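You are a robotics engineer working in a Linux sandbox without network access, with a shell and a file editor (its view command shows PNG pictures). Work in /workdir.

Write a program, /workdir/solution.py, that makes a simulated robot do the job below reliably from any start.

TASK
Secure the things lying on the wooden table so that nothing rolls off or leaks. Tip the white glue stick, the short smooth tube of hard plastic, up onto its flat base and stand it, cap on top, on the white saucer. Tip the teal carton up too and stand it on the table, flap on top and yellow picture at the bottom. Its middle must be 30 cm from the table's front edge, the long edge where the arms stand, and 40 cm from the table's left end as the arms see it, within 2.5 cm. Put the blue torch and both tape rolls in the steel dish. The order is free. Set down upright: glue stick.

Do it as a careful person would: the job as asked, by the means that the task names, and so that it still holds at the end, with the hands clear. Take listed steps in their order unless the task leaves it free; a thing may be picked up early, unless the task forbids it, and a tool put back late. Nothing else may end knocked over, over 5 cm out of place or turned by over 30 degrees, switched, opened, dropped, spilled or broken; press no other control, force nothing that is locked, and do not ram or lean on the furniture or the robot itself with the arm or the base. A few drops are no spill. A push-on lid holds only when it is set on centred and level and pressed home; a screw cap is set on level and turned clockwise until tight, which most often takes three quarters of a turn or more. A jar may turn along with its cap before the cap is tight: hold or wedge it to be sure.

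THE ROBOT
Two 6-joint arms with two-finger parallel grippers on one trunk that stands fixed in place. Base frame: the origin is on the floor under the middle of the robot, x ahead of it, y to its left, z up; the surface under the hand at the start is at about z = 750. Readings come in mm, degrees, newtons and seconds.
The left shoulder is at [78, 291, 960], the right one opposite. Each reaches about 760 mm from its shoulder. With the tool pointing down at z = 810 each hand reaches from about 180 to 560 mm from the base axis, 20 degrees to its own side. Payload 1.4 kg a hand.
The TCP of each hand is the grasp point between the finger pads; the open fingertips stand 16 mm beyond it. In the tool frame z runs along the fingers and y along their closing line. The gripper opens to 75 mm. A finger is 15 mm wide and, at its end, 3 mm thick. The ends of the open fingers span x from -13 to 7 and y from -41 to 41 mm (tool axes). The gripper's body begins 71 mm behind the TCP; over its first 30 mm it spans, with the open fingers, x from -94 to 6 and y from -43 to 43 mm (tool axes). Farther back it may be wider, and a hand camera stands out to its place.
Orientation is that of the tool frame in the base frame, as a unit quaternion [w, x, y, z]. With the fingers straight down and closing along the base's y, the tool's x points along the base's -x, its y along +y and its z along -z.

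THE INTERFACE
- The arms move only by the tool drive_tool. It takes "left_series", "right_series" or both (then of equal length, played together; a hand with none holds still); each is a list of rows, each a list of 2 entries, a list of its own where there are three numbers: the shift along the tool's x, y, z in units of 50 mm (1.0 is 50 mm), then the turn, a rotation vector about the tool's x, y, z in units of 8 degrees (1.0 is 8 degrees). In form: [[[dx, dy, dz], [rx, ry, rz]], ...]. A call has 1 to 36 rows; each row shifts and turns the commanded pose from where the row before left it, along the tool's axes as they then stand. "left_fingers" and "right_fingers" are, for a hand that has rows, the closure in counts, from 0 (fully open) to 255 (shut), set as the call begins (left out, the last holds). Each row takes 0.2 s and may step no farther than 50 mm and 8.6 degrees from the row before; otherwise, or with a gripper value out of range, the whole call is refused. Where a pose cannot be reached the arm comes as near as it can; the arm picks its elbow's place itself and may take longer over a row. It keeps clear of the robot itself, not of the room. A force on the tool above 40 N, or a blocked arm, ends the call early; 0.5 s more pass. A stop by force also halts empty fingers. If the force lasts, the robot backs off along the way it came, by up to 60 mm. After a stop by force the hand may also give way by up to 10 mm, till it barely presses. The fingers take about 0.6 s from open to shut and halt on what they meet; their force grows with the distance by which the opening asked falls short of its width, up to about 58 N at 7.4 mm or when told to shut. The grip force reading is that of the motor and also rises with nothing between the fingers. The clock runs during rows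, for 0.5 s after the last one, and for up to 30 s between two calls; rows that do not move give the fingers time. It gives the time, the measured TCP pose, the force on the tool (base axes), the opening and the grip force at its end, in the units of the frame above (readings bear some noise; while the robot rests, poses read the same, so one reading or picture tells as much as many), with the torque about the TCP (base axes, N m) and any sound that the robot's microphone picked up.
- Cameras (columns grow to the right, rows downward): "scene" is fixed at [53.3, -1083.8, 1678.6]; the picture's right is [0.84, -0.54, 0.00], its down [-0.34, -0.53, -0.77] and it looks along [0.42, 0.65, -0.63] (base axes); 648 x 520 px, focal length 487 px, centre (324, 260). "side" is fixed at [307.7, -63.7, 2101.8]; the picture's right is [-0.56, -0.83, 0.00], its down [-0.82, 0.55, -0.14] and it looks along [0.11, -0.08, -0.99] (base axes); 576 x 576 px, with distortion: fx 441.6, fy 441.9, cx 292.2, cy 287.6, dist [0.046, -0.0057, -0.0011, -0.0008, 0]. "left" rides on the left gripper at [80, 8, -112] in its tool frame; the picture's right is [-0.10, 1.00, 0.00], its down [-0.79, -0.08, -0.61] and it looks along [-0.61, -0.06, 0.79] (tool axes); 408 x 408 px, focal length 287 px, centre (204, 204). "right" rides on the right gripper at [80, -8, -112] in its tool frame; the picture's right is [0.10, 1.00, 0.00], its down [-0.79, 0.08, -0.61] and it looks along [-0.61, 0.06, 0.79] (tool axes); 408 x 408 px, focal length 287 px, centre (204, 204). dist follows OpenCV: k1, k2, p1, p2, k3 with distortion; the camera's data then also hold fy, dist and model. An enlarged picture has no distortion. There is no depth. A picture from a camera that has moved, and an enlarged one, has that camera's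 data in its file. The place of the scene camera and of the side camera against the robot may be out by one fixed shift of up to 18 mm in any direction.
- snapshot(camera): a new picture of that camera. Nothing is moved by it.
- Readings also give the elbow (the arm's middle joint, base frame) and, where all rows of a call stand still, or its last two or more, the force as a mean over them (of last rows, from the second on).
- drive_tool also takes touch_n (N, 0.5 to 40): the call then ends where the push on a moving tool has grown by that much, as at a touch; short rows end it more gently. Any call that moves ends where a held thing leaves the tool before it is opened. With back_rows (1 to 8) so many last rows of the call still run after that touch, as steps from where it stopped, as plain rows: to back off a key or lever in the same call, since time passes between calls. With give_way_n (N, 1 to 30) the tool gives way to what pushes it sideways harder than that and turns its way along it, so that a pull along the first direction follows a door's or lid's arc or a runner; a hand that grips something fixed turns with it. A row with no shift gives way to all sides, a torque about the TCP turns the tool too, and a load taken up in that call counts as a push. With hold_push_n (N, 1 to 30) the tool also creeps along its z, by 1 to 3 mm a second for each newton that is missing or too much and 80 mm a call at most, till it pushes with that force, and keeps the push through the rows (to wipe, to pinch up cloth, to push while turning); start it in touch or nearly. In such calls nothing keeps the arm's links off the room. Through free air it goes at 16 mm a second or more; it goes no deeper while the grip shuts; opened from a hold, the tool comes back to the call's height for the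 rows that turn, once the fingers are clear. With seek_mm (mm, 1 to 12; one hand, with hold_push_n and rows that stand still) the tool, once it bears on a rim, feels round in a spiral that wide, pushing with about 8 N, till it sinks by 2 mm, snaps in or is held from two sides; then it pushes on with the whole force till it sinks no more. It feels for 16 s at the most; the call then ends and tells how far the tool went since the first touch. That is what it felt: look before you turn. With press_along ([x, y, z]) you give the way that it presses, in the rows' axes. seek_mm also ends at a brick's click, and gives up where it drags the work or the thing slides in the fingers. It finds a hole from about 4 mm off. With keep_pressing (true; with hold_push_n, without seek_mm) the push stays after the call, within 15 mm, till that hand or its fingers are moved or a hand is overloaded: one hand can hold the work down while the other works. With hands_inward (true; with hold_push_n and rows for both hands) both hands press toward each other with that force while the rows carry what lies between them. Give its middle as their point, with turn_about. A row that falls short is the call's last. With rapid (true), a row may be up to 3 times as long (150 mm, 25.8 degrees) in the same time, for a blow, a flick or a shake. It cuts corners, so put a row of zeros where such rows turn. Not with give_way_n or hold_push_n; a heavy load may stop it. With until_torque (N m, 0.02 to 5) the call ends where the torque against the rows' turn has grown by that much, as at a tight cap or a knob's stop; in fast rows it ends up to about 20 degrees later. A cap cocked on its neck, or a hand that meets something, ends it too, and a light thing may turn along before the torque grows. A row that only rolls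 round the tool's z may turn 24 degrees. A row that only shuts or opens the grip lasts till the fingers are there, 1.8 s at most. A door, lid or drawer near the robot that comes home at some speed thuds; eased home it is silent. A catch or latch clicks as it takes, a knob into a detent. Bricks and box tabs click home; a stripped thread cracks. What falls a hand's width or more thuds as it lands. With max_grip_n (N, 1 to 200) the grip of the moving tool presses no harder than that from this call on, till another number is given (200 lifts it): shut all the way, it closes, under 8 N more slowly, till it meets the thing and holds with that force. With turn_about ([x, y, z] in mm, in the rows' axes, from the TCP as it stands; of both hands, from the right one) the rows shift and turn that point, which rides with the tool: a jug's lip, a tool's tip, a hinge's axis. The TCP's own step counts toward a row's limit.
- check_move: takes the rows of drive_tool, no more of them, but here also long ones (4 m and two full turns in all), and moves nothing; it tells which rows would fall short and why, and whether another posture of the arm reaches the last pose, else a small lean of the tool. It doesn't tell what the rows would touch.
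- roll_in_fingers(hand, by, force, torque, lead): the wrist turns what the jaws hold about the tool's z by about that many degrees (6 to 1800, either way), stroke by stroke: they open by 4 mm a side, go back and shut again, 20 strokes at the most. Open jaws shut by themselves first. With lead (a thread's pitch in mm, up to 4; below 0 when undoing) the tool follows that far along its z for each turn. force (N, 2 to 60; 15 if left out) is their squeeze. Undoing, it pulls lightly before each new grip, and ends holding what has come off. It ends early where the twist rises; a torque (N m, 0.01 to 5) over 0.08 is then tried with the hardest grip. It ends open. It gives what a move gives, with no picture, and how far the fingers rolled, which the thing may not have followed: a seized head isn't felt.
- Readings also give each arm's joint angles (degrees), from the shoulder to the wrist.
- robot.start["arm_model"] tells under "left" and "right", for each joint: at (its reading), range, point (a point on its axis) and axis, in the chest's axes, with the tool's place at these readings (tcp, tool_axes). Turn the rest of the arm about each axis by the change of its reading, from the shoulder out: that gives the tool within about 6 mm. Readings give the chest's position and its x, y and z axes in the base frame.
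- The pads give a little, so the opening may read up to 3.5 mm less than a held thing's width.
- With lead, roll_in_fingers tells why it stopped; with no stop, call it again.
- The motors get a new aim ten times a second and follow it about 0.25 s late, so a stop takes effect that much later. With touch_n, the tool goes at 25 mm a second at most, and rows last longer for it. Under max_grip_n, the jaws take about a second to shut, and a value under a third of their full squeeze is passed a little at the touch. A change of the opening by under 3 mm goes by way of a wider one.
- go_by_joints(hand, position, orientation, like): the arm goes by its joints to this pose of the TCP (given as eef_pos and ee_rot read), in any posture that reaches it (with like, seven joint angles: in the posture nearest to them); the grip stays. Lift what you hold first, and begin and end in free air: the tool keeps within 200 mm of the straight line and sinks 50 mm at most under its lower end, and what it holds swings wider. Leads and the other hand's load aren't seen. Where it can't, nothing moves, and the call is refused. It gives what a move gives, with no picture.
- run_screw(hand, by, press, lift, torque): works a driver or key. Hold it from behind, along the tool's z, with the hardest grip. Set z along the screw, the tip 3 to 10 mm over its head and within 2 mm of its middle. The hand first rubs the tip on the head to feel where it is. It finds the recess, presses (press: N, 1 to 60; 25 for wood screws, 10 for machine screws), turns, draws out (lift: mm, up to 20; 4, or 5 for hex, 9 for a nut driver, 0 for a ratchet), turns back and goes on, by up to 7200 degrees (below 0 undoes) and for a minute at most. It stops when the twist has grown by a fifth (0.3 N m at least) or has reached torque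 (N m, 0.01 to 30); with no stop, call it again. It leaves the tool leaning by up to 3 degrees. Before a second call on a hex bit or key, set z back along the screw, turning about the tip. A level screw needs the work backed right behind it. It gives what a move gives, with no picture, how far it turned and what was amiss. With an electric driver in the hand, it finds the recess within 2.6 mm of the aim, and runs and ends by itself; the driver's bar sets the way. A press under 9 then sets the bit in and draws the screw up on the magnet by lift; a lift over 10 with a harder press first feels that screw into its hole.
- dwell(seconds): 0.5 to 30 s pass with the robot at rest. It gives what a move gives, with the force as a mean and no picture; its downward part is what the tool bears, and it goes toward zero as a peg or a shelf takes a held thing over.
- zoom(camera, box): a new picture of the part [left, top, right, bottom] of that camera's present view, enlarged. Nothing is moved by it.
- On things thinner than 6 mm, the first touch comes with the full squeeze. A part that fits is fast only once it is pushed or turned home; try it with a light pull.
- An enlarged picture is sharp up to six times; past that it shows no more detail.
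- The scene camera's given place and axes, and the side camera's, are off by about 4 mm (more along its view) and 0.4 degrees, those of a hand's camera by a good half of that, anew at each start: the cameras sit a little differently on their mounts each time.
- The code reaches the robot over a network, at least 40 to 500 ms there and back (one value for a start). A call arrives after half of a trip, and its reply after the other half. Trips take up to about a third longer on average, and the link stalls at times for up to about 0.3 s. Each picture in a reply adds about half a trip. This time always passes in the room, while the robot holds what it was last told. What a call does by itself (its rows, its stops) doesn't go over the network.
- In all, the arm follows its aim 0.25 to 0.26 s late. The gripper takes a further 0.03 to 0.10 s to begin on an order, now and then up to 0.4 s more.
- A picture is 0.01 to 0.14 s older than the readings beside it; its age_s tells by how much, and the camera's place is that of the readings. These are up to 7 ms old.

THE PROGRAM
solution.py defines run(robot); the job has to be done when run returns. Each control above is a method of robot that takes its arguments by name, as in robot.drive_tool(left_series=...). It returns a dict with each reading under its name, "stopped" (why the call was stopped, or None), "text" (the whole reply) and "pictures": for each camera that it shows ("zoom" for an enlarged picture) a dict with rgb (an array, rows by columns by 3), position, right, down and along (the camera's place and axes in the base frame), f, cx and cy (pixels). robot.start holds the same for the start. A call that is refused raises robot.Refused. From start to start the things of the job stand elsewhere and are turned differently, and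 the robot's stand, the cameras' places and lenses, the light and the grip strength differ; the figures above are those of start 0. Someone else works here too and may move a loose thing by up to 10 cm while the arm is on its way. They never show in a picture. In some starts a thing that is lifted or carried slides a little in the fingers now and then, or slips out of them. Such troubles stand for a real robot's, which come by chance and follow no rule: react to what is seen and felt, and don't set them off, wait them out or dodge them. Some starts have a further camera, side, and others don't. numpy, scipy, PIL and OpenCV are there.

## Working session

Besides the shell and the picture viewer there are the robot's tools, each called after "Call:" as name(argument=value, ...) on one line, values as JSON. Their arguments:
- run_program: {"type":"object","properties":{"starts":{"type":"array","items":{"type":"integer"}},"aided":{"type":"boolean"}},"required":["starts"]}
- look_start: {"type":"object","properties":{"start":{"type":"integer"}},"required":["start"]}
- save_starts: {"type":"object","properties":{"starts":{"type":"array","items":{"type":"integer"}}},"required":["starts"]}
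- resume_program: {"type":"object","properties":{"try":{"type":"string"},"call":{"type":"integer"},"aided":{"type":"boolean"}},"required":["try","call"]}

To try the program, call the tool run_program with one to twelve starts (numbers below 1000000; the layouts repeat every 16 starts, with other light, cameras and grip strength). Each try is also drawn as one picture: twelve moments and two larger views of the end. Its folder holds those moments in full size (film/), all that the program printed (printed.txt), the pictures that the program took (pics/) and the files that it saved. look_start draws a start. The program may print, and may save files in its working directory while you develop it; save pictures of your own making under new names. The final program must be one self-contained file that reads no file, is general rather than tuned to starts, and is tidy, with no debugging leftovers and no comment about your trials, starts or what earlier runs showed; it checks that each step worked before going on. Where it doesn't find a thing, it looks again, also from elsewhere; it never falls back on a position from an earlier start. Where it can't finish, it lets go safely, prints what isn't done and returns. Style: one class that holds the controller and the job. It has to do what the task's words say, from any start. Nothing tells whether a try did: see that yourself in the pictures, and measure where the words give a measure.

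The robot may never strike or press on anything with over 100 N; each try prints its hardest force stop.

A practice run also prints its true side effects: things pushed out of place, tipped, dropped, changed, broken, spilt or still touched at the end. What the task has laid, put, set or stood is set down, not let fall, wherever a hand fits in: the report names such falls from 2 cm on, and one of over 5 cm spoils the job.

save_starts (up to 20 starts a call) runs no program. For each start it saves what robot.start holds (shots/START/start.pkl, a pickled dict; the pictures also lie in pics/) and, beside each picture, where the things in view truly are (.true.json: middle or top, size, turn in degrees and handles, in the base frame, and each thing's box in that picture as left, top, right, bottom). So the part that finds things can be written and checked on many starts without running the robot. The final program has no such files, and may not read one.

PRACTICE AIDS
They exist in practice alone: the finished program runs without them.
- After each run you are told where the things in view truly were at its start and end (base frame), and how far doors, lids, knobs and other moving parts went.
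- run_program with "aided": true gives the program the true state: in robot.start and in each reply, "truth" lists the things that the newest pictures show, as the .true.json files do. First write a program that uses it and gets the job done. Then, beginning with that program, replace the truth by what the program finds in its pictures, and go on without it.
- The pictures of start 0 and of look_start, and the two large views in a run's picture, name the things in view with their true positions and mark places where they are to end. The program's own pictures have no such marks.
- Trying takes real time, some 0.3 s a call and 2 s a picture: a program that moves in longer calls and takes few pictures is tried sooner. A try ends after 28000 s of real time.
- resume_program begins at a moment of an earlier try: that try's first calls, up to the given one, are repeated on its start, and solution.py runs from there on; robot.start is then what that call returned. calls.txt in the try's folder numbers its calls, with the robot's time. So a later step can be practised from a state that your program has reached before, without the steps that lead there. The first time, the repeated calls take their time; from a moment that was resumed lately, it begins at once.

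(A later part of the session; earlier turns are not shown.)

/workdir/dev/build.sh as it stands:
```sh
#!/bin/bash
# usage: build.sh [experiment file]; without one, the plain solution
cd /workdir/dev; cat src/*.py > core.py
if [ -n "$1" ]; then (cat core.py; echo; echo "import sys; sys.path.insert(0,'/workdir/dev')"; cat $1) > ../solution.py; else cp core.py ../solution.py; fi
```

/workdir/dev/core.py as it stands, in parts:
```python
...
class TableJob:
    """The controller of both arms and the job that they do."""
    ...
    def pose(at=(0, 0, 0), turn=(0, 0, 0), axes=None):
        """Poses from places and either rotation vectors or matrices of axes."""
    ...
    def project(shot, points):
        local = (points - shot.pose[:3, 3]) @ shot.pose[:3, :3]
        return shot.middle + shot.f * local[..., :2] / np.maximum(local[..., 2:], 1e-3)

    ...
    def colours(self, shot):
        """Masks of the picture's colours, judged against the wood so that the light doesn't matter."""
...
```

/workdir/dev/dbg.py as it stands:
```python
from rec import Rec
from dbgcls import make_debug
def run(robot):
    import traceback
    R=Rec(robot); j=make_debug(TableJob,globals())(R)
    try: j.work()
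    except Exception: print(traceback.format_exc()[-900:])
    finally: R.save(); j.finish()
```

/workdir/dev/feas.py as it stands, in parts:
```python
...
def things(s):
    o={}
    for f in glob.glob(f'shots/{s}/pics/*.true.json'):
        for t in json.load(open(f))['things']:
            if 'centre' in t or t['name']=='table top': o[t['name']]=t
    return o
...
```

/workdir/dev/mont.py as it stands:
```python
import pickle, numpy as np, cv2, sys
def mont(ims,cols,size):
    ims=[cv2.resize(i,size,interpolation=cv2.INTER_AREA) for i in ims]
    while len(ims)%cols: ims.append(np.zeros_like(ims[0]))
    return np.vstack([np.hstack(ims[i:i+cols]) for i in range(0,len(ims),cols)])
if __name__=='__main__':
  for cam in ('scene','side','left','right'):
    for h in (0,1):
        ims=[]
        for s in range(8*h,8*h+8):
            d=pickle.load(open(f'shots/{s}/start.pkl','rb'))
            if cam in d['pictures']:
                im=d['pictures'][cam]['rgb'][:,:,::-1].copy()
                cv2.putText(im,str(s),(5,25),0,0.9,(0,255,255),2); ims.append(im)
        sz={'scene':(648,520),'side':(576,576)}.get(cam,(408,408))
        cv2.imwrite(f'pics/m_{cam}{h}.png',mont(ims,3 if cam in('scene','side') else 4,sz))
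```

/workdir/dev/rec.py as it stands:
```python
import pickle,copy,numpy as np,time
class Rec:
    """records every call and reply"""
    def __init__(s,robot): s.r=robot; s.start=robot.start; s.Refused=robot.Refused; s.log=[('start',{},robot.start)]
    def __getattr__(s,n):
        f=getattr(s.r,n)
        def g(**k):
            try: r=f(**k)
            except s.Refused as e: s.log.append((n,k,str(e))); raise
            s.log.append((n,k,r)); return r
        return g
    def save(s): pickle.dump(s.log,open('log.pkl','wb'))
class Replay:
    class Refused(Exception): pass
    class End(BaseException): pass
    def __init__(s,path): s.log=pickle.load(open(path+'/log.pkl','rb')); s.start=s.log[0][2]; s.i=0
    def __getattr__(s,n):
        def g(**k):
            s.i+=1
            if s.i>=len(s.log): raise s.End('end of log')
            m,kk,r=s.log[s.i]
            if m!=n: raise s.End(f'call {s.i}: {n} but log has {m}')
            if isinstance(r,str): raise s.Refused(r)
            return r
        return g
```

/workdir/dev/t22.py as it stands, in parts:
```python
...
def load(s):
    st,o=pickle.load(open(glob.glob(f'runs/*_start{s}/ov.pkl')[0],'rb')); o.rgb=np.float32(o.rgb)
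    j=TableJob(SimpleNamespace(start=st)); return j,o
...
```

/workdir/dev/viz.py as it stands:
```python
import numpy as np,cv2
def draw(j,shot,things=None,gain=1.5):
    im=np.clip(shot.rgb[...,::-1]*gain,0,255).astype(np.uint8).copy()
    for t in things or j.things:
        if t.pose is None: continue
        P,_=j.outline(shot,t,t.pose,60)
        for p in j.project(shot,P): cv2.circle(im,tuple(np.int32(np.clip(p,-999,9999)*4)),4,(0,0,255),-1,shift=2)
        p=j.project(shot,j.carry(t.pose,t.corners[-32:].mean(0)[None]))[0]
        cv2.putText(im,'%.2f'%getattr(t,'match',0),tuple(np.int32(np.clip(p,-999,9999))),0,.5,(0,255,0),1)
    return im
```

View /workdir/pics/t.png

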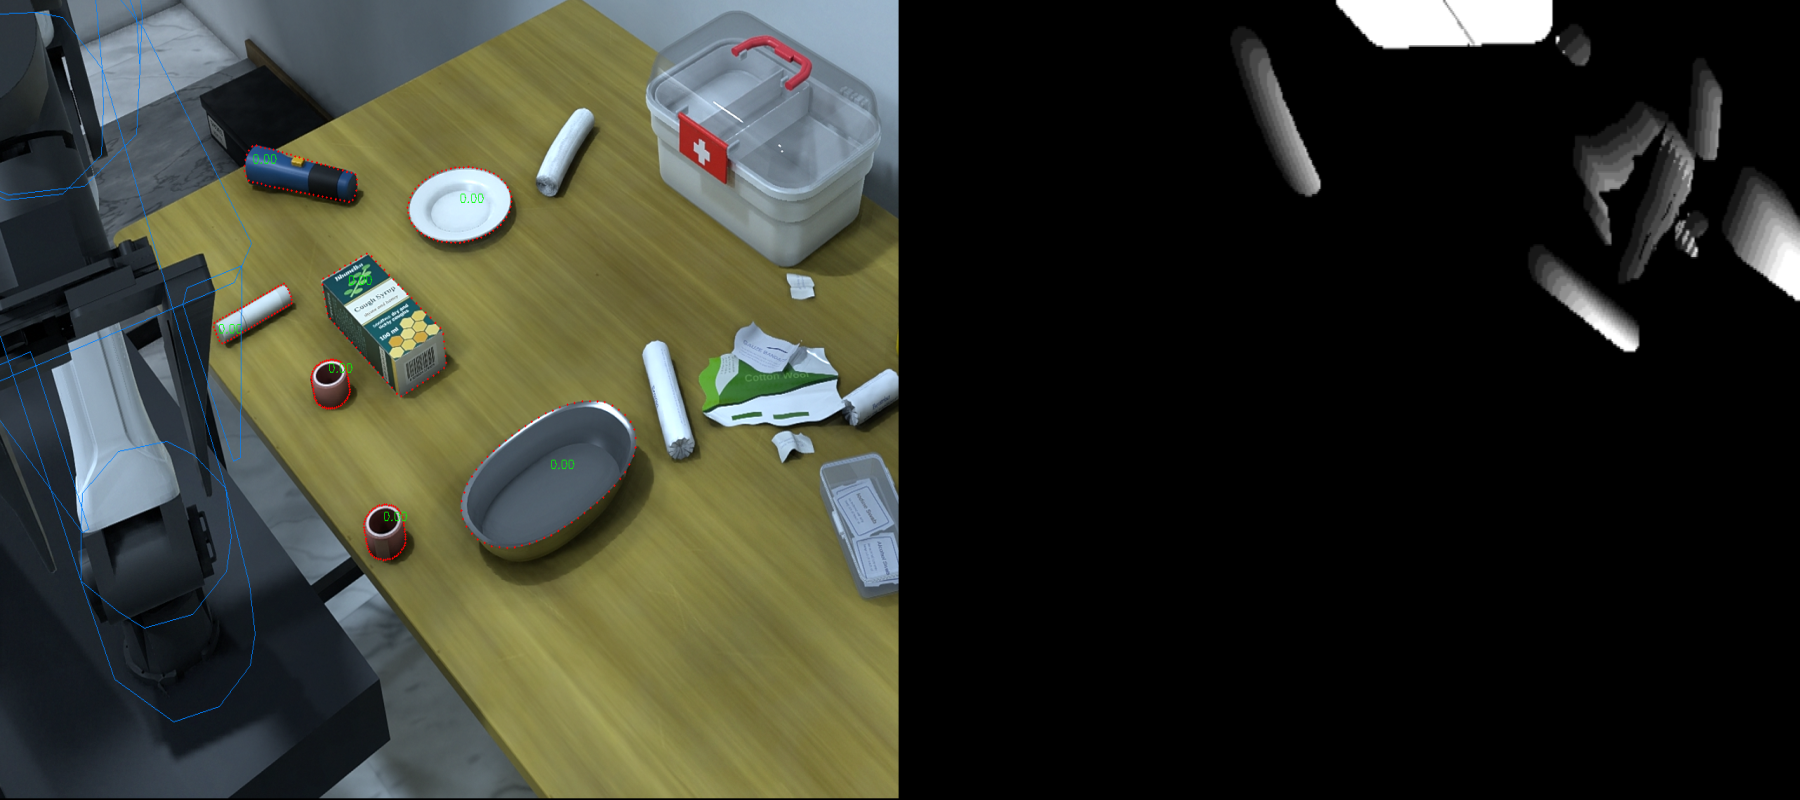

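```bash
cd /workdir/dev; ./build.sh dbg.py
```

```text
(no output)
```

Call:
run_program(starts=[16,17,18,19])

```text
start 16: the program ran to its end; ended at 536 s after 258 calls; force stops 0; side effects: none; picture: runs/010_start16/film.png
truly, at the start (base frame, mm): glue stick middle [314.0, 118.0, 760.0], turned -90.0 degrees; saucer top [577.0, 160.0, 755.0], turned 32.0 degrees; cough syrup carton middle [400.0, 1.0, 771.0], turned 0.0 degrees; table top top [715.0, -250.0, 750.0], turned -90.0 degrees; pocket torch middle [366.0, 213.0, 767.0], turned -145.0 degrees; dressing dish top [368.0, -242.0, 754.0], turned -78.0 degrees; plaster tape roll middle [282.0, -17.0, 762.0], turned -157.0 degrees; plaster tape roll middle [263.0, -93.0, 762.0], turned 74.0 degrees; torch switch middle [364.0, 212.0, 784.0], slid to 0.0 (shut 0.0, open 8.0); glue stick cap middle [282.0, 118.0, 760.0], turned -90.0 degrees; carton flap middle [400.0, 73.0, 771.0], turned to -0.0 degrees (shut 0.0, open 88.0); steel dressing dish middle [368.0, -242.0, 769.0], turned -78.0 degrees; saucer middle [577.0, 160.0, 759.0], turned 32.0 degrees; long wrapped bandage middle [566.0, -266.0, 762.0]
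truly, at the end (base frame, mm): glue stick middle [582.0, 159.0, 791.0], turned 111.0 degrees; saucer top [577.0, 160.0, 755.0], turned 32.0 degrees; cough syrup carton middle [543.0, -46.0, 821.0], turned 169.0 degrees; table top top [715.0, -250.0, 750.0], turned -90.0 degrees; pocket torch middle [383.0, -243.0, 771.0], turned -84.0 degrees; dressing dish top [371.0, -243.0, 754.0], turned -80.0 degrees; plaster tape roll middle [353.0, -270.0, 766.0], turned 143.0 degrees; plaster tape roll middle [346.0, -220.0, 766.0], turned -7.0 degrees
truly, parts that move: torch switch slides from 0 (shut) to 8 (open) mm: 0 at the start, 0 to 0 on the way, -0 at the end; carton flap turns from 0 (shut) to 88 (open) degrees: -0 at the start, -0 to -0 on the way, -0 at the end; clear case lid turns from 0 (shut) to 95 (open) degrees: -0 at the start, -0 to -0 on the way, -0 at the end; red latch turns from 0 (shut) to 70 (open) degrees: 0 at the start, 0 to 0 on the way, 0 at the end; first-aid box lid turns from 0 (shut) to 90 (open) degrees: -0 at the start, -0 to -0 on the way, -0 at the end
corner [249.4 351.4 750. ] 0.14 sights 12
overview lost ['glue stick']
torch r goal v1.16 lean 43>43 [ 387. -246.  771.]
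tape  r goal v1.44 lean 0>0 [ 348. -222.  769.]
tape  r goal v1.04 lean 15>15 [ 358. -274.  769.]
carto l goal v1.12 lean 35>55 [541. -48. 821.]
glue  l stop v0.91 lean 0>0 [350. 112. 760.]
glue  r goal v1.36 lean 30>60 [583. 157. 796.]
overview lost ['saucer']
All is done.

start 17: the program ran to its end; ended at 773 s after 391 calls; force stops 0; side effects: none; picture: runs/010_start17/film.png
truly, at the start (base frame, mm): glue stick middle [264.0, 118.0, 760.0], turned -90.0 degrees; saucer top [524.0, 133.0, 755.0], turned 153.0 degrees; cough syrup carton middle [350.0, 1.0, 771.0], turned 0.0 degrees; table top top [665.0, -250.0, 750.0], turned -90.0 degrees; pocket torch middle [431.0, 291.0, 767.0], turned -139.0 degrees; dressing dish top [371.0, -201.0, 754.0], turned -51.0 degrees; plaster tape roll middle [238.0, -50.0, 762.0], turned 137.0 degrees; plaster tape roll middle [213.0, -133.0, 762.0], turned -7.0 degrees; carton flap middle [350.0, 73.0, 771.0], turned to -0.0 degrees (shut 0.0, open 88.0); glue stick cap middle [232.0, 118.0, 760.0], turned -90.0 degrees; steel dressing dish middle [371.0, -201.0, 769.0], turned -51.0 degrees; torch switch middle [429.0, 290.0, 784.0], slid to 0.0 (shut 0.0, open 8.0); saucer middle [524.0, 133.0, 759.0], turned 153.0 degrees; long wrapped bandage middle [516.0, -266.0, 762.0]; red latch middle [710.0, -113.0, 848.0], turned to 0.0 degrees (shut 0.0, open 70.0); torn foil wrapper middle [612.0, -319.0, 753.0]
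truly, at the end (base frame, mm): glue stick middle [532.0, 135.0, 791.0], turned 65.0 degrees; saucer top [524.0, 133.0, 755.0], turned 153.0 degrees; cough syrup carton middle [501.0, -45.0, 821.0], turned -60.0 degrees; table top top [665.0, -250.0, 750.0], turned -90.0 degrees; pocket torch middle [366.0, -204.0, 771.0], turned 135.0 degrees; dressing dish top [372.0, -195.0, 754.0], turned -45.0 degrees; plaster tape roll middle [407.0, -200.0, 766.0], turned 148.0 degrees; plaster tape roll middle [374.0, -164.0, 766.0], turned 34.0 degrees
truly, parts that move: carton flap turns from 0 (shut) to 88 (open) degrees: -0 at the start, -0 to -0 on the way, -0 at the end; torch switch slides from 0 (shut) to 8 (open) mm: 0 at the start, 0 to 0 on the way, 0 at the end; red latch turns from 0 (shut) to 70 (open) degrees: 0 at the start, 0 to 0 on the way, 0 at the end; clear case lid turns from 0 (shut) to 95 (open) degrees: -0 at the start, -0 to -0 on the way, -0 at the end; first-aid box lid turns from 0 (shut) to 90 (open) degrees: -0 at the start, -0 to -0 on the way, -0 at the end
corner [188.5 354.5 750. ] -0.0 sights 12
torch l goal v1.30 lean 38>38 [ 355. -209.  771.]
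tape  r goal v1.34 lean 0>0 [ 400. -210.  769.]
tape  r goal v1.33 lean 0>0 [ 366. -165.  769.]
Trouble: the tape roll isn't where it was.
tape  r goal v1.28 lean 0>0 [ 363. -162.  769.]
Trouble: the tape roll isn't where it was.
tape  r goal v1.28 lean 0>0 [ 368. -165.  769.]
carto l goal v1.33 lean 35>55 [489. -45. 821.]
glue  l stop v0.90 lean 0>0 [319. 175. 760.]
glue  r goal v1.31 lean 30>60 [519. 133. 796.]
Trouble: the fingers don't get round the glue stick.
glue  r goal v0.97 lean 30>60 [519. 133. 796.]
Trouble: the fingers don't get round the glue stick.
glue  l stop v0.93 lean 0>0 [319. 175. 760.]
glue  l stop v0.93 lean 0>0 [319. 175. 760.]
glue  l stop v0.93 lean 0>0 [319. 175. 760.]
glue  r goal v0.61 lean 25>65 [519. 133. 796.]
Not done: glue stick.

start 18: the program ran to its end; ended at 544 s after 250 calls; force stops 0; side effects: none; picture: runs/010_start18/film.png
truly, at the start (base frame, mm): glue stick middle [314.0, 68.0, 760.0], turned -90.0 degrees; saucer top [581.0, 178.0, 755.0], turned -3.0 degrees; cough syrup carton middle [400.0, -49.0, 771.0], turned 0.0 degrees; table top top [715.0, -300.0, 750.0], turned -90.0 degrees; pocket torch middle [417.0, 159.0, 767.0], turned -150.0 degrees; dressing dish top [430.0, -308.0, 754.0], turned 121.0 degrees; plaster tape roll middle [307.0, -28.0, 762.0], turned 111.0 degrees; plaster tape roll middle [282.0, -185.0, 762.0], turned -153.0 degrees; torch switch middle [415.0, 158.0, 784.0], slid to 0.0 (shut 0.0, open 8.0); glue stick cap middle [282.0, 68.0, 760.0], turned -90.0 degrees; steel dressing dish middle [430.0, -308.0, 769.0], turned 121.0 degrees; carton flap middle [400.0, 23.0, 771.0], turned to -0.0 degrees (shut 0.0, open 88.0); long wrapped bandage middle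 [566.0, -316.0, 762.0]; saucer middle [581.0, 178.0, 759.0], turned -3.0 degrees; torn foil wrapper middle [662.0, -369.0, 753.0]; paper scrap middle [628.0, -433.0, 754.0]
truly, at the end (base frame, mm): glue stick middle [589.0, 183.0, 791.0], turned 141.0 degrees; saucer top [581.0, 178.0, 755.0], turned -3.0 degrees; cough syrup carton middle [546.0, -96.0, 821.0], turned -130.0 degrees; table top top [715.0, -300.0, 750.0], turned -90.0 degrees; pocket torch middle [435.0, -289.0, 771.0], turned 124.0 degrees; dressing dish top [426.0, -297.0, 754.0], turned 120.0 degrees; plaster tape roll middle [423.0, -334.0, 766.0], turned 54.0 degrees; plaster tape roll middle [395.0, -289.0, 766.0], turned 108.0 degrees
truly, parts that move: torch switch slides from 0 (shut) to 8 (open) mm: 0 at the start, 0 to 0 on the way, 0 at the end; carton flap turns from 0 (shut) to 88 (open) degrees: -0 at the start, -0 to -0 on the way, -0 at the end; red latch turns from 0 (shut) to 70 (open) degrees: 0 at the start, 0 to 0 on the way, 0 at the end; first-aid box lid turns from 0 (shut) to 90 (open) degrees: -0 at the start, -0 to -0 on the way, -0 at the end
corner [237.3 298.8 750. ] -0.21 sights 12
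torch r goal v1.30 lean 38>38 [ 428. -303.  771.]
tape  r goal v1.44 lean 0>0 [ 410. -337.  769.]
tape  r goal v0.59 lean 5>5 [ 383. -292.  780.]
carto r goal v1.34 lean 15>75 [ 536. -102.  821.]
glue  l stop v0.91 lean 0>0 [336.  58. 760.]
glue  r goal v1.36 lean 30>60 [574. 175. 796.]
Not done: glue stick.

start 19: the program ran to its end; ended at 500 s after 236 calls; force stops 0; side effects: none; picture: runs/010_start19/film.png
truly, at the start (base frame, mm): glue stick middle [363.0, 168.0, 760.0], turned -90.0 degrees; saucer top [587.0, 167.0, 755.0], turned 11.0 degrees; cough syrup carton middle [450.0, 51.0, 771.0], turned 0.0 degrees; table top top [765.0, -200.0, 750.0], turned -90.0 degrees; pocket torch middle [486.0, 326.0, 767.0], turned 107.0 degrees; dressing dish top [380.0, -200.0, 754.0], turned -93.0 degrees; plaster tape roll middle [391.0, 107.0, 762.0], turned -89.0 degrees; plaster tape roll middle [321.0, -36.0, 762.0], turned -115.0 degrees; glue stick cap middle [331.0, 168.0, 760.0], turned -90.0 degrees; steel dressing dish middle [380.0, -200.0, 769.0], turned -93.0 degrees; carton flap middle [450.0, 123.0, 771.0], turned to -0.0 degrees (shut 0.0, open 88.0); torch switch middle [486.0, 328.0, 784.0], slid to 0.0 (shut 0.0, open 8.0); saucer middle [587.0, 167.0, 759.0], turned 11.0 degrees; long wrapped bandage middle [616.0, -216.0, 762.0]
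truly, at the end (base frame, mm): glue stick middle [594.0, 169.0, 791.0], turned -59.0 degrees; saucer top [587.0, 167.0, 755.0], turned 11.0 degrees; cough syrup carton middle [600.0, -5.0, 821.0], turned -171.0 degrees; table top top [765.0, -200.0, 750.0], turned -90.0 degrees; pocket torch middle [370.0, -203.0, 771.0], turned 89.0 degrees; dressing dish top [381.0, -200.0, 754.0], turned -92.0 degrees; plaster tape roll middle [402.0, -229.0, 766.0], turned -103.0 degrees; plaster tape roll middle [405.0, -177.0, 766.0], turned 142.0 degrees
truly, parts that move: carton flap turns from 0 (shut) to 88 (open) degrees: -0 at the start, -0 to -0 on the way, -0 at the end; torch switch slides from 0 (shut) to 8 (open) mm: 0 at the start, 0 to 0 on the way, -0 at the end; red latch turns from 0 (shut) to 70 (open) degrees: 0 at the start, 0 to 0 on the way, 0 at the end; clear case lid turns from 0 (shut) to 95 (open) degrees: -0 at the start, -0 to -0 on the way, -0 at the end; first-aid box lid turns from 0 (shut) to 90 (open) degrees: -0 at the start, -0 to -0 on the way, -0 at the end
corner [280.9 406.6 750. ] 0.39 sights 12
torch l goal v1.17 lean 38>38 [ 357. -196.  774.]
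tape  r goal v1.33 lean 20>20 [ 388. -227.  769.]
tape  r goal v1.34 lean 5>5 [ 394. -170.  769.]
carto l goal v0.89 lean 35>55 [584.   9. 821.]
glue  l goal v1.33 lean 35>55 [577. 175. 796.]
All is done.
```

```bash
cd /workdir; ls -la --time-style=full-iso runs/010_start1*/d01* runs/010_start1*/dbg.txt | cut -c30-; for s in 16 17 18 19; do echo == $s; grep -E "stick|saucer|lost|RECOV|STOP" runs/010_start$s/dbg.txt | grep -vE "confirm scene saucer.*(1.0|0.9[0-9])$" | cut -c1-130 | tail -22; done
```

```text
43 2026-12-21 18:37:41.183942051 +0000 runs/010_start16/d01_scene.jpg
31 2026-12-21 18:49:27.970692973 +0000 runs/010_start16/dbg.txt
50 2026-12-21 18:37:37.623877113 +0000 runs/010_start17/d01_scene.jpg
02 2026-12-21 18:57:08.053328973 +0000 runs/010_start17/dbg.txt
92 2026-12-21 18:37:48.127877475 +0000 runs/010_start18/d01_scene.jpg
49 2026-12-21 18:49:27.443869445 +0000 runs/010_start18/dbg.txt
57 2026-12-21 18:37:50.579877560 +0000 runs/010_start19/d01_scene.jpg
64 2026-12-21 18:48:11.965523783 +0000 runs/010_start19/dbg.txt
== 16
[123 t=264 cpu=42] overview lost []
[156 t=321 cpu=45]   confirm scene glue stick [311.6 125.9 760. ] d [-0.5  2.3] 0.1 0.74
[156 t=321 cpu=45] overview lost []
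[186 t=379 cpu=47]   confirm scene saucer [582.7 157.3 750. ] d [0.1 0.2] 0.0 0.51
[186 t=379 cpu=47]   search scene saucer [ 639.8 -500.7  750. ] 0.37
[186 t=379 cpu=48]   confirm scene glue stick [312.  123.7 760. ] d [ 0.4 -2.2] -0.4 0.72
[186 t=379 cpu=53] overview lost []
[189 t=398 cpu=57]   confirm left glue stick [314.4 116.2 760. ] d [ 2.3 -7.4] -0.8 0.99
[208 t=425 cpu=57]   confirm left glue stick [350.6 111.1 760. ] d [ 0.5 -0.5] -0.3 1.0
[215 t=434 cpu=58]   confirm scene saucer [582.7 157.4 750. ] d [0.  0.1] 0.0 0.51
[215 t=434 cpu=58]   search scene saucer [ 640.  -500.8  750. ] 0.37
[215 t=434 cpu=58]   confirm scene glue stick [349.  115.9 760. ] d [-1.6  4.8] -2.5 0.74
[215 t=434 cpu=64] overview lost []
[218 t=455 cpu=65]   confirm right glue stick [346.8 114.9 760. ] d [-2.2 -0.9] 2.6 0.93
[236 t=484 cpu=65]   confirm scene saucer [582.9 157.6 750. ] d [0.2 0.3] 0.0 0.48
[246 t=496 cpu=65]   confirm right glue stick [570.9 154.9 795.8] d [-11.8  -2.4] -0.0 0.78
[253 t=508 cpu=66]   confirm scene saucer [582.5 157.3 750. ] d [-0.2 -0. ] 0.0 0.43
[253 t=508 cpu=66]   search scene saucer [ 639.9 -500.8  750. ] 0.37
[253 t=508 cpu=71]   confirm scene glue stick [566.6 156.3 795.8] d [-4.3  1.4] 0.0 0.32
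[253 t=508 cpu=75]   search scene glue stick [586.7 160.7 795.8] 0.8
[253 t=508 cpu=75] overview lost ['saucer']
[256 t=526 cpu=75]   confirm left saucer [580.1 161.1 750. ] d [-2.6  3.7] 0.0 0.93
== 17
[295 t=591 cpu=86]   confirm scene glue stick [317.8 178.6 760. ] d [-0.6  4. ] 0.1 0.87
[295 t=591 cpu=92] overview lost []
[298 t=611 cpu=97]   confirm left glue stick [317.8 173.8 760. ] d [-0.  -4.8] -0.3 0.99
[317 t=637 cpu=97]   confirm left glue stick [318.5 175.3 760. ] d [-0.   0.8] 0.3 0.98
[324 t=646 cpu=98]   confirm scene saucer [518.7 132.9 750. ] d [0.1 0. ] 0.0 0.57
[324 t=646 cpu=98]   search scene saucer [518.7 132.9 750. ] 0.57
[324 t=646 cpu=98]   confirm scene glue stick [317.5 178.9 760. ] d [-0.9  3.6] 1.0 0.88
[324 t=646 cpu=104] overview lost []
[327 t=665 cpu=108]   confirm left glue stick [317.4 174.2 760. ] d [-0.1 -4.7] -1.2 0.98
[345 t=690 cpu=109]   confirm left glue stick [317.9 175.5 760. ] d [-0.7  1. ] 0.3 0.96
[352 t=699 cpu=109]   confirm scene saucer [518.7 132.9 750. ] d [-0.  0.] 0.0 0.57
[352 t=699 cpu=109]   search scene saucer [518.7 132.9 750. ] 0.57
[352 t=699 cpu=109]   confirm scene glue stick [317.2 178.8 760. ] d [-0.7  3.3] -0.2 0.87
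[352 t=699 cpu=113] overview lost []
[356 t=718 cpu=113]   confirm right glue stick [313.  177.9 760. ] d [-4.2 -0.8] -0.3 0.88
[373 t=746 cpu=114]   confirm scene saucer [518.8 133.1 750. ] d [0.1 0.2] 0.0 0.57
[385 t=761 cpu=114]   confirm right glue stick [509.4 137.5 795.8] d [-9.3  4.6] 0.0 0.73
[392 t=772 cpu=115]   confirm scene saucer [518.7 132.8 750. ] d [-0.  -0.1] 0.0 0.51
[392 t=772 cpu=115]   search scene saucer [518.7 132.9 750. ] 0.51
[392 t=772 cpu=120]   confirm scene glue stick [505.7 133.4 795.8] d [-3.7 -4. ] 0.0 0.52
[392 t=772 cpu=124]   search scene glue stick [526.2 138.7 795.8] 0.72
[392 t=772 cpu=125] overview lost []
== 18
[41 t=108 cpu=19]   search scene saucer [573.8 175.  750. ] 1.0
[41 t=108 cpu=26]   search scene glue stick [298.8  65.4 760. ] 0.98
[41 t=108 cpu=27] overview lost []
[80 t=195 cpu=30]   confirm scene glue stick [298.8  65.4 760. ] d [ 0. -0.] 0.1 0.99
[80 t=195 cpu=30] overview lost []
[114 t=260 cpu=33]   confirm scene glue stick [298.9  65.3 760. ] d [ 0.1 -0.1] -0.1 0.99
[114 t=260 cpu=34] overview lost []
[150 t=331 cpu=39]   confirm scene glue stick [299.   65.4 760. ] d [0.1 0.1] 0.1 0.99
[150 t=331 cpu=40] overview lost []
[182 t=398 cpu=42]   confirm scene glue stick [299.2  65.4 760. ] d [ 0.2 -0. ] 0.0 0.99
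[182 t=398 cpu=46] overview lost []
[185 t=416 cpu=50]   confirm left glue stick [300.   64.1 760. ] d [ 0.8 -1.3] -0.4 1.0
[205 t=449 cpu=50]   confirm left glue stick [333.5  56.  760. ] d [-2.9 -2.4] 0.0 1.0
[212 t=460 cpu=51]   confirm scene glue stick [332.8  57.4 760. ] d [-0.7  1.4] 0.1 1.0
[212 t=460 cpu=56] overview lost []
[215 t=481 cpu=57]   confirm right glue stick [330.5  62.3 760. ] d [-2.2  4.8] -0.2 0.94
[244 t=530 cpu=57]   confirm right glue stick [565.1 169.  795.8] d [-8.7 -6. ] 0.0 0.67
[251 t=542 cpu=62]   confirm scene glue stick [580.1 175.9 795.8] d [15.   6.9] 0.0 0.7
[251 t=542 cpu=65]   search scene glue stick [627.  163.3 795.8] 0.7
[251 t=542 cpu=66] overview lost []
== 19
[45 t=111 cpu=20]   search scene saucer [576.9 175.  750. ] 1.0
[45 t=111 cpu=28]   search scene glue stick [346.3 173.6 760. ] 0.98
[45 t=111 cpu=29] overview lost []
[87 t=202 cpu=35]   confirm scene glue stick [346.5 173.9 760. ] d [0.2 0.4] -0.0 0.98
[87 t=202 cpu=36] overview lost []
[131 t=282 cpu=43]   confirm scene glue stick [346.3 173.4 760. ] d [-0.2 -0.5] 0.2 0.97
[131 t=282 cpu=44] overview lost []
[168 t=355 cpu=51]   confirm scene glue stick [346.3 173.7 760. ] d [0.  0.3] 0.0 0.99
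[168 t=355 cpu=52] overview lost []
[203 t=428 cpu=54]   confirm scene glue stick [353.8 160.5 760. ] d [  7.5 -13.2] -1.5 1.0
[203 t=428 cpu=59] overview lost []
[206 t=446 cpu=60]   confirm left glue stick [356.4 160.5 760. ] d [ 2.7 -0.1] -0.0 0.98
[216 t=466 cpu=60]   confirm left saucer [575.2 174.8 750. ] d [-1.6 -0.2] 0.0 0.73
[228 t=484 cpu=60]   confirm left glue stick [583.6 175.7 795.8] d [7.8 0.8] 0.0 0.75
[237 t=496 cpu=65]   confirm scene glue stick [584.2 176.2 795.8] d [0.6 0.6] 0.0 0.75
[237 t=496 cpu=65] overview lost []
```

```bash
cd /workdir/dev; cat > m.py <<'E'
import sys,glob,cv2; sys.path.insert(0,'/workdir/dev')
from mont import mont
import numpy as np
r,s=sys.argv[1].split(':')
d=f'/workdir/runs/{int(r):03d}_start{s}'
fs=sorted(glob.glob(d+'/d*.jpg'))
if len(sys.argv)>2: fs=[f for f in fs if str(int(f.split('/')[-1][1:].split('_')[0])) in sys.argv[2:]]
else: fs=[f for f in fs if 'scene' not in f]
ims=[cv2.imread(f) for f in fs]
for i,f in zip(ims,fs): cv2.putText(i,f.split('/')[-1][1:].split('_')[0],(4,36),0,.6,(255,255,255),2)
n=len(ims); cols=min(n,8 if n>24 else 6 if n>12 else 4 if n>4 else 2); sz=min(1900//cols,900 if n<3 else 470)
cv2.imwrite('/workdir/pics/t.png',mont(ims,cols,(sz,sz)))
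E
cat > st.py <<'E'
import sys; sys.path.insert(0,'/workdir/dev')
from core import *
import pickle,glob,time
from viz import draw
from mont import mont
np.set_printoptions(precision=1,suppress=True,linewidth=200)
def states(run,start):
    return {s['n']:s for s in pickle.load(open(f'/workdir/runs/{run:03d}_start{start}/states.pkl','rb'))}
_st=pickle.load(open('/workdir/shots/0/start.pkl','rb'))
def at(s):
    j=TableJob(SimpleNamespace(start=_st))
    for t,p in zip(j.things,s['poses']): t.pose=p
    j.corner=s['corner']; j.wood=dict(s['wood']); sh=SimpleNamespace(**vars(s['shot'])); sh.rgb=np.float32(sh.rgb); return j,sh
def maskpic(j,sh):
    m=j.colours(sh); c=np.zeros(sh.rgb.shape,np.uint8); c[m['seen']>0]=(0,60,80)
    for k,v in (('grey',(128,128,128)),('dark',(70,70,70)),('pale',(255,255,255)),('blue',(255,0,0)),('teal',(200,200,0)),('pink',(150,100,255))): c[m[k]>0]=v
    return c
def crop(j,sh,im,p,r=90,size=300):
    c=np.int32(j.project(sh,p)); im=cv2.copyMakeBorder(im,r,r,r,r,0); c=np.clip(c,0,sh.size)
    return cv2.resize(im[c[1]:c[1]+2*r,c[0]:c[0]+2*r],(size,size),interpolation=cv2.INTER_CUBIC)
E
python3 - <<'E'
from st import *
ims=[]
for s in (16,17,18,19):
    S=states(10,s); ov=[v for v in S.values() if v['tag']=='overview']
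    for v,k in ((ov[1],4),(ov[1],1),(ov[-1],1)):
        j,sh=at(v); p=j.things[k].pose[:3,3]
        ims+=[crop(j,sh,draw(j,sh,gain=1.1),p),crop(j,sh,maskpic(j,sh),p)]
    print(s,j.wood)
cv2.imwrite('/workdir/pics/t.png',mont(ims,6,(300,300)))
E
```

```text
16 {'scene': array([86., 83., 49.], dtype=float32), 'left': array([75., 74., 41.], dtype=float32), 'right': array([45., 46., 30.], dtype=float32)}
17 {'scene': array([77., 74., 42.], dtype=float32), 'left': array([66., 64., 34.], dtype=float32), 'right': array([16., 15.,  9.], dtype=float32)}
18 {'scene': array([65., 63., 34.], dtype=float32), 'right': array([39., 39., 26.], dtype=float32), 'left': array([57., 53., 27.], dtype=float32)}
19 {'scene': array([60., 60., 34.], dtype=float32), 'left': array([68., 63., 35.], dtype=float32), 'right': array([58., 54., 30.], dtype=float32)}
```

View /workdir/pics/t.png

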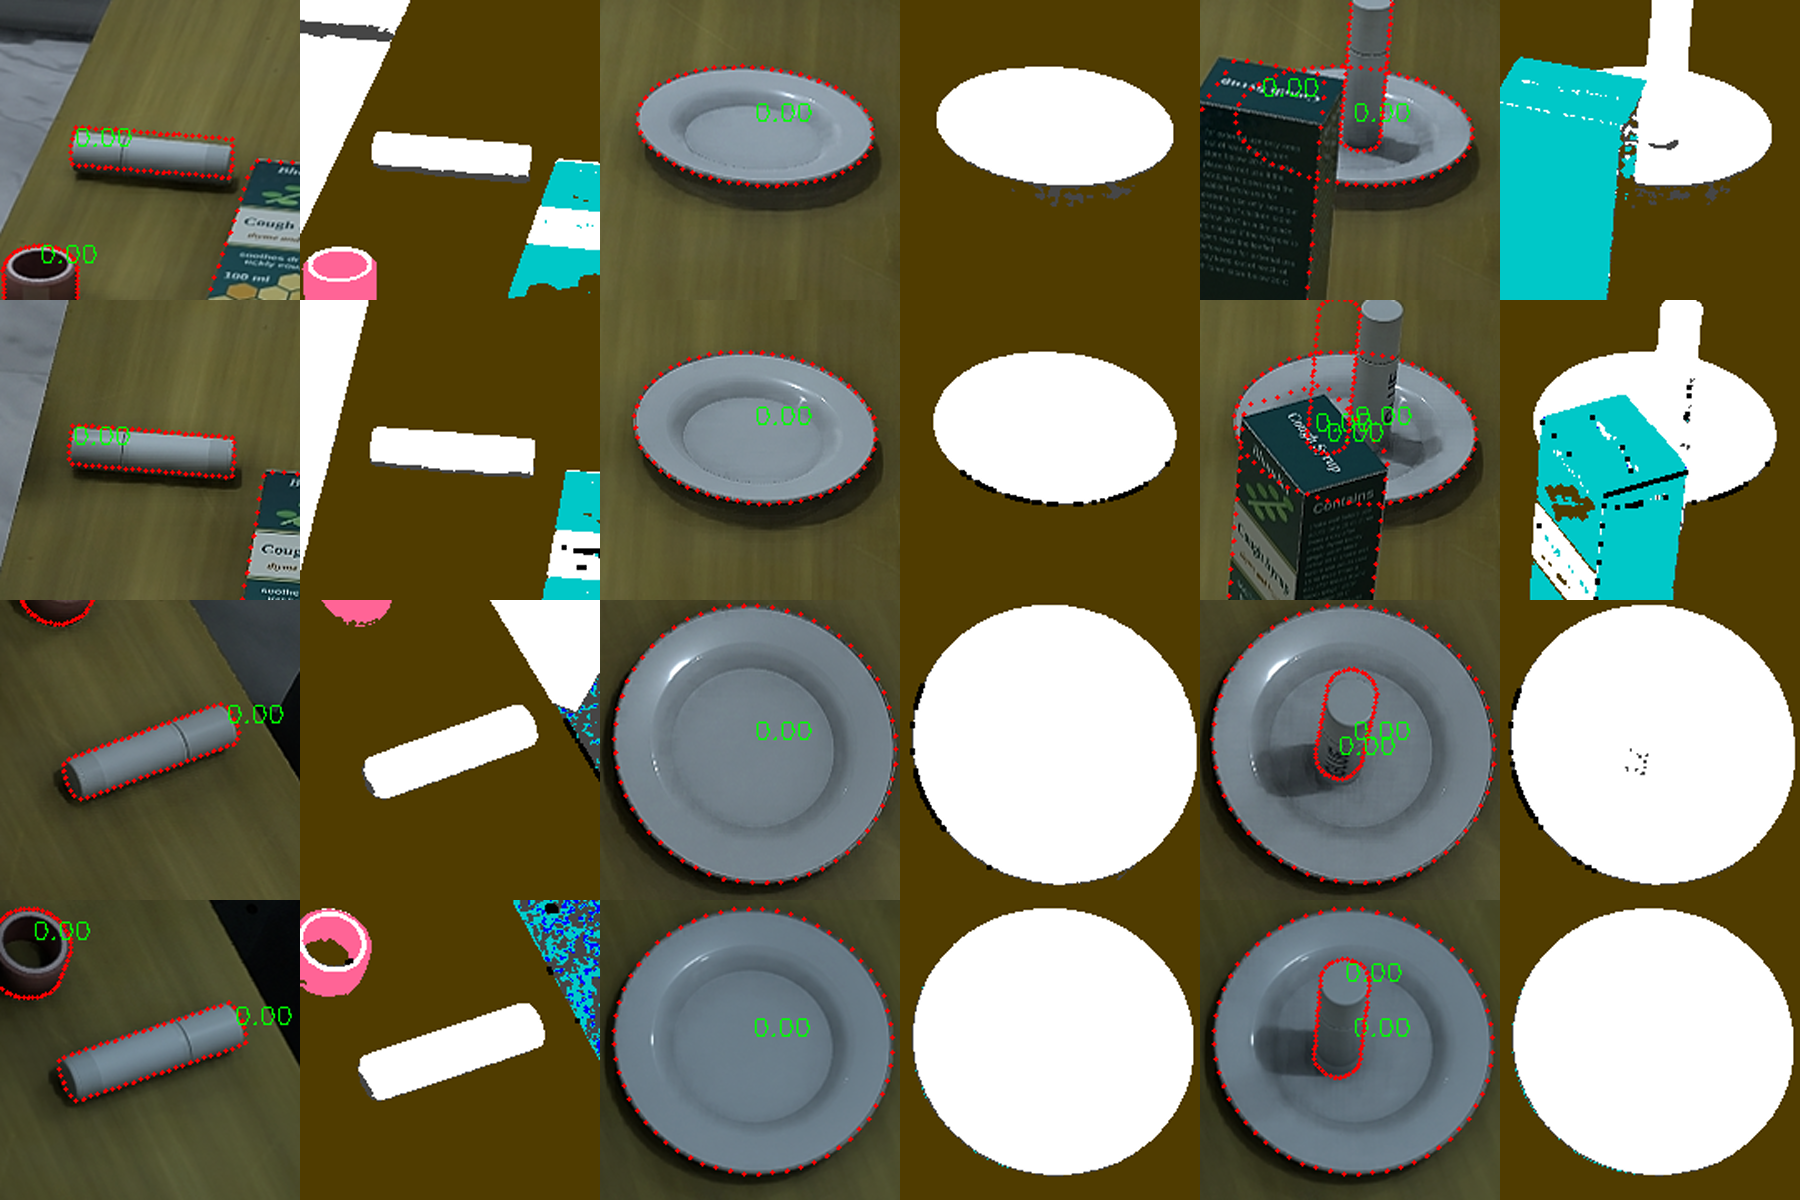

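```bash
cd /workdir; python3 dev/m.py 10:17; tail -22 runs/010_start19/dbg.txt | head -16 | cut -c1-140; tail -26 runs/010_start18/dbg.txt | head -17 | cut -c1-140; grep -B12 RECOVER runs/010_start17/dbg.txt | grep -vE "scene|overview|travel" | cut -c1-140
```

```text
[218 t=470 cpu=60]   straight [574.3 183.9 815.8] miss [1.9 0.7 1. ] F [-3.9 -0.8  2. ] w 19.2
[219 t=472 cpu=60]   straight [574.3 183.9 806.8] miss [ 0.6 -0.6 -1.7] F [-8.3 -2.   2.2] w 19.2
[220 t=473 cpu=60]   straight [574.3 183.9 800.8] miss [ 2.3  0.5 -1.5] F [-5.3 -0.8  1.8] w 19.2
[221 t=474 cpu=60]   straight [574.3 183.9 796.8] miss [ 3.3 -0.7  2.4] F [-6.5 -0.6  2.9] w 19.2
[222 t=476 cpu=60]   straight [574.3 183.9 792.8] miss [5.6 0.1 6.3] F [6.3 1.2 3.1] w 19.2
[223 t=477 cpu=60]   straight [574.3 183.9 788.8] miss [ 4.4 -1.6  9.7] F [-8.  -2.8  4.3] w 19.2
[223 t=477 cpu=60]   close_in left -3.2682305271389396
[224 t=479 cpu=60]   straight [578.7 182.3 798.5] miss [1.  0.4 2.1] F [-5.8 -1.6  0. ] w 19.2
[225 t=480 cpu=60]   fingers 40.0 -> 40.1 0.0
[226 t=483 cpu=60]   straight [571.2 227.6 831.6] miss [ 0.9 -1.  -2.4] F [-5.9 -2.6  0.5] w 40.1
[227 t=484 cpu=60]   fingers 75.0 -> 75.2 0.1
[228 t=484 cpu=60]   confirm left glue stick [583.6 175.7 795.8] d [7.8 0.8] 0.0 0.75
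[229 t=490 cpu=60]   travel left [-10.  -5. 100.  80.  90.   0.] miss [ 0.2 -0.5  0.3 -0.2  0.1  0.3]
[237 t=496 cpu=61]   confirm scene dish [ 370.3 -196.6  750. ] d [0.3 0.1] -0.5 0.79
[237 t=496 cpu=61]   confirm scene saucer [576.9 175.  750. ] d [0. 0.] 0.0 1.0
[237 t=496 cpu=61]   confirm scene carton [590.1   0.4 821. ] d [-0. -0.] -0.1 0.71
[229 t=504 cpu=57]   settle [ -2.6  -5.3 -14.9] -> [-0.9 -1.6 -2.4] [-0.3  0.5  0.1] calls 3 bias [ 0.1 -0.1 -0.3  0.3  0.2  0.1]
[230 t=511 cpu=57]   travel right [43.2 68.6 45.5  4.4 92.1 -0.3] miss [ 0.1  0.  -1.1  1.2  0.1 -0.1]
[232 t=511 cpu=57]   confirm scene saucer [573.8 175.  750. ] d [ 0. -0.] 0.0 0.95
[233 t=514 cpu=57]   straight [567.8 170.  827.8] miss [-0.5  1.5  3.9] F [0.6 0.3 1.8] w 19.8
[235 t=517 cpu=57]   settle [-0.5  1.5  3.9] -> [ 0.6 -0.6 -0.5] [-0.1 -0.2 -0.2] calls 2 bias [-0.  -0.1  1.  -1.   0.1  0.1]
[236 t=518 cpu=57]   straight [567.8 170.  815.8] miss [-1.9 -1.4 -2.8] F [-1.4 -1.2  1.1] w 19.8
[237 t=520 cpu=57]   straight [567.8 170.  806.8] miss [-1.2 -0.5  0. ] F [-7.8 -8.3  1.8] w 19.8
[238 t=521 cpu=57]   straight [567.8 170.  800.8] miss [1.1 1.3 6. ] F [-1.7 -1.1  2.5] w 19.8
[239 t=522 cpu=57]   straight [567.8 170.  796.8] miss [1.2 1.9 9.8] F [-2.3 -1.1  3. ] w 19.8
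[239 t=522 cpu=57]   close_in left 4.8209944317691225
[240 t=524 cpu=57]   straight [569.  171.8 806.6] miss [0.5 0.6 1. ] F [2.3 3.  1.1] w 19.8
[241 t=525 cpu=57]   fingers 40.0 -> 39.8 0.1
[242 t=528 cpu=57]   straight [531.9 140.6 832.7] miss [-1.2 -1.6 -5.7] F [ 5.5  5.1 -1.8] w 39.8
[243 t=530 cpu=57]   fingers 75.0 -> 74.9 0.1
[244 t=530 cpu=57]   confirm right glue stick [565.1 169.  795.8] d [-8.7 -6. ] 0.0 0.67
[245 t=536 cpu=57]   travel right [-10.  -5. 100.  80.  90.   0.] miss [ 0.2  0.2  0.5 -0.3 -0.2  0.3]
[251 t=542 cpu=58]   confirm scene dish [ 415.9 -301.1  750. ] d [ 0.2 -0.1] -1.2 0.91
[113 t=230 cpu=35] tape  r goal v1.33 lean 0>0 [ 366. -165.  769.]
[113 t=230 cpu=35]   fingers 75.0 -> 75.1 0.0
[116 t=242 cpu=35]   confirm right tape roll [ 208.2 -129.8  762.5] d [2.2 2.7] 0.0 0.49
[116 t=242 cpu=35]   confirm right tape roll [ 208.2 -129.8  762.5] d [2.2 2.7] 0.0 0.49
[116 t=242 cpu=35]   search right tape roll [ 204.8 -130.1  768. ] 0.58
[116 t=242 cpu=35] RECOVER
--
[123 t=251 cpu=38] tape  r goal v1.28 lean 0>0 [ 363. -162.  769.]
[123 t=251 cpu=38]   fingers 75.0 -> 75.1 0.0
[126 t=264 cpu=39]   confirm right tape roll [ 207.8 -130.1  762.5] d [1.7 2.4] 0.0 0.5
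[126 t=264 cpu=39]   confirm right tape roll [ 207.8 -130.1  762.5] d [1.7 2.4] 0.0 0.5
[126 t=264 cpu=39]   search right tape roll [ 204.7 -129.9  768. ] 0.56
[126 t=264 cpu=39] RECOVER
--
[222 t=436 cpu=66] glue  r goal v1.31 lean 30>60 [519. 133. 796.]
[222 t=436 cpu=66]   fingers 75.0 -> 74.7 0.1
[226 t=458 cpu=66]   confirm right glue stick [314.  176.4 760. ] d [-4.7 -0.8] -1.0 0.9
[227 t=460 cpu=66]   fingers 40.0 -> 39.8 0.1
[228 t=461 cpu=66]   straight [308.  176.4 811.9] miss [ 0.  -0.2  1.1] F [ -2.3 -11.4   1.7] w 39.8
[228 t=461 cpu=66]   settle [ 0.  -0.2  1.1] -> [ 0.  -0.2  1.1] [ 0.1  0.2 -0.1] calls 0 bias [0. 0. 0. 0. 0. 0.]
[229 t=462 cpu=66]   straight [308.  176.4 795.9] miss [-0.5  0.   0.7] F [ 0.1 -1.9  1.3] w 39.8
[230 t=464 cpu=66]   straight [308.  176.4 780.9] miss [ 0.3 -0.1  0.5] F [-0.1 -2.2  1.3] w 39.8
[231 t=465 cpu=66]   straight [308.  176.4 767.9] miss [ 0.4 -0.3  7.7] F [0.1 3.8 2.3] w 39.8
[231 t=465 cpu=66]   close_in left 7.676470586747996
[231 t=465 cpu=66] RECOVER
--
[242 t=484 cpu=73] glue  r goal v0.97 lean 30>60 [519. 133. 796.]
[242 t=484 cpu=73]   fingers 75.0 -> 74.9 0.1
[246 t=506 cpu=73]   confirm right glue stick [314.3 176.2 760. ] d [-4.4 -1.2] -0.5 0.89
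[247 t=507 cpu=73]   fingers 40.0 -> 40.0 0.1
[248 t=508 cpu=73]   straight [308.3 176.2 811.9] miss [-0.7 -1.4 -0.3] F [1.4 0.7 1.7] w 40.0
[248 t=508 cpu=73]   settle [-0.7 -1.4 -0.3] -> [-0.7 -1.4 -0.3] [0.3 0.1 0.1] calls 0 bias [0. 0. 0. 0. 0. 0.]
[249 t=510 cpu=73]   straight [308.3 176.2 795.9] miss [ 0.4 -1.3  0.3] F [-1.8 -8.2  2.3] w 40.0
[250 t=511 cpu=73]   straight [308.3 176.2 780.9] miss [0.3 3.3 3.5] F [-0.2  0.9  1.5] w 40.0
[251 t=513 cpu=73]   straight [308.3 176.2 767.9] miss [ 1.2 -1.6  6.9] F [ -2.7 -11.3   5.1] w 39.7
[251 t=513 cpu=73]   close_in left None
[255 t=517 cpu=73]   settle [ 1.2 -1.6  6.9] -> [ 1.2 -0.9  6.8] [-0.1 -0.9 -0.2] calls 4 bias [-0.1  1.9 -0.6 -1.2 -2.  -0.5]
[255 t=517 cpu=73] RECOVER
```

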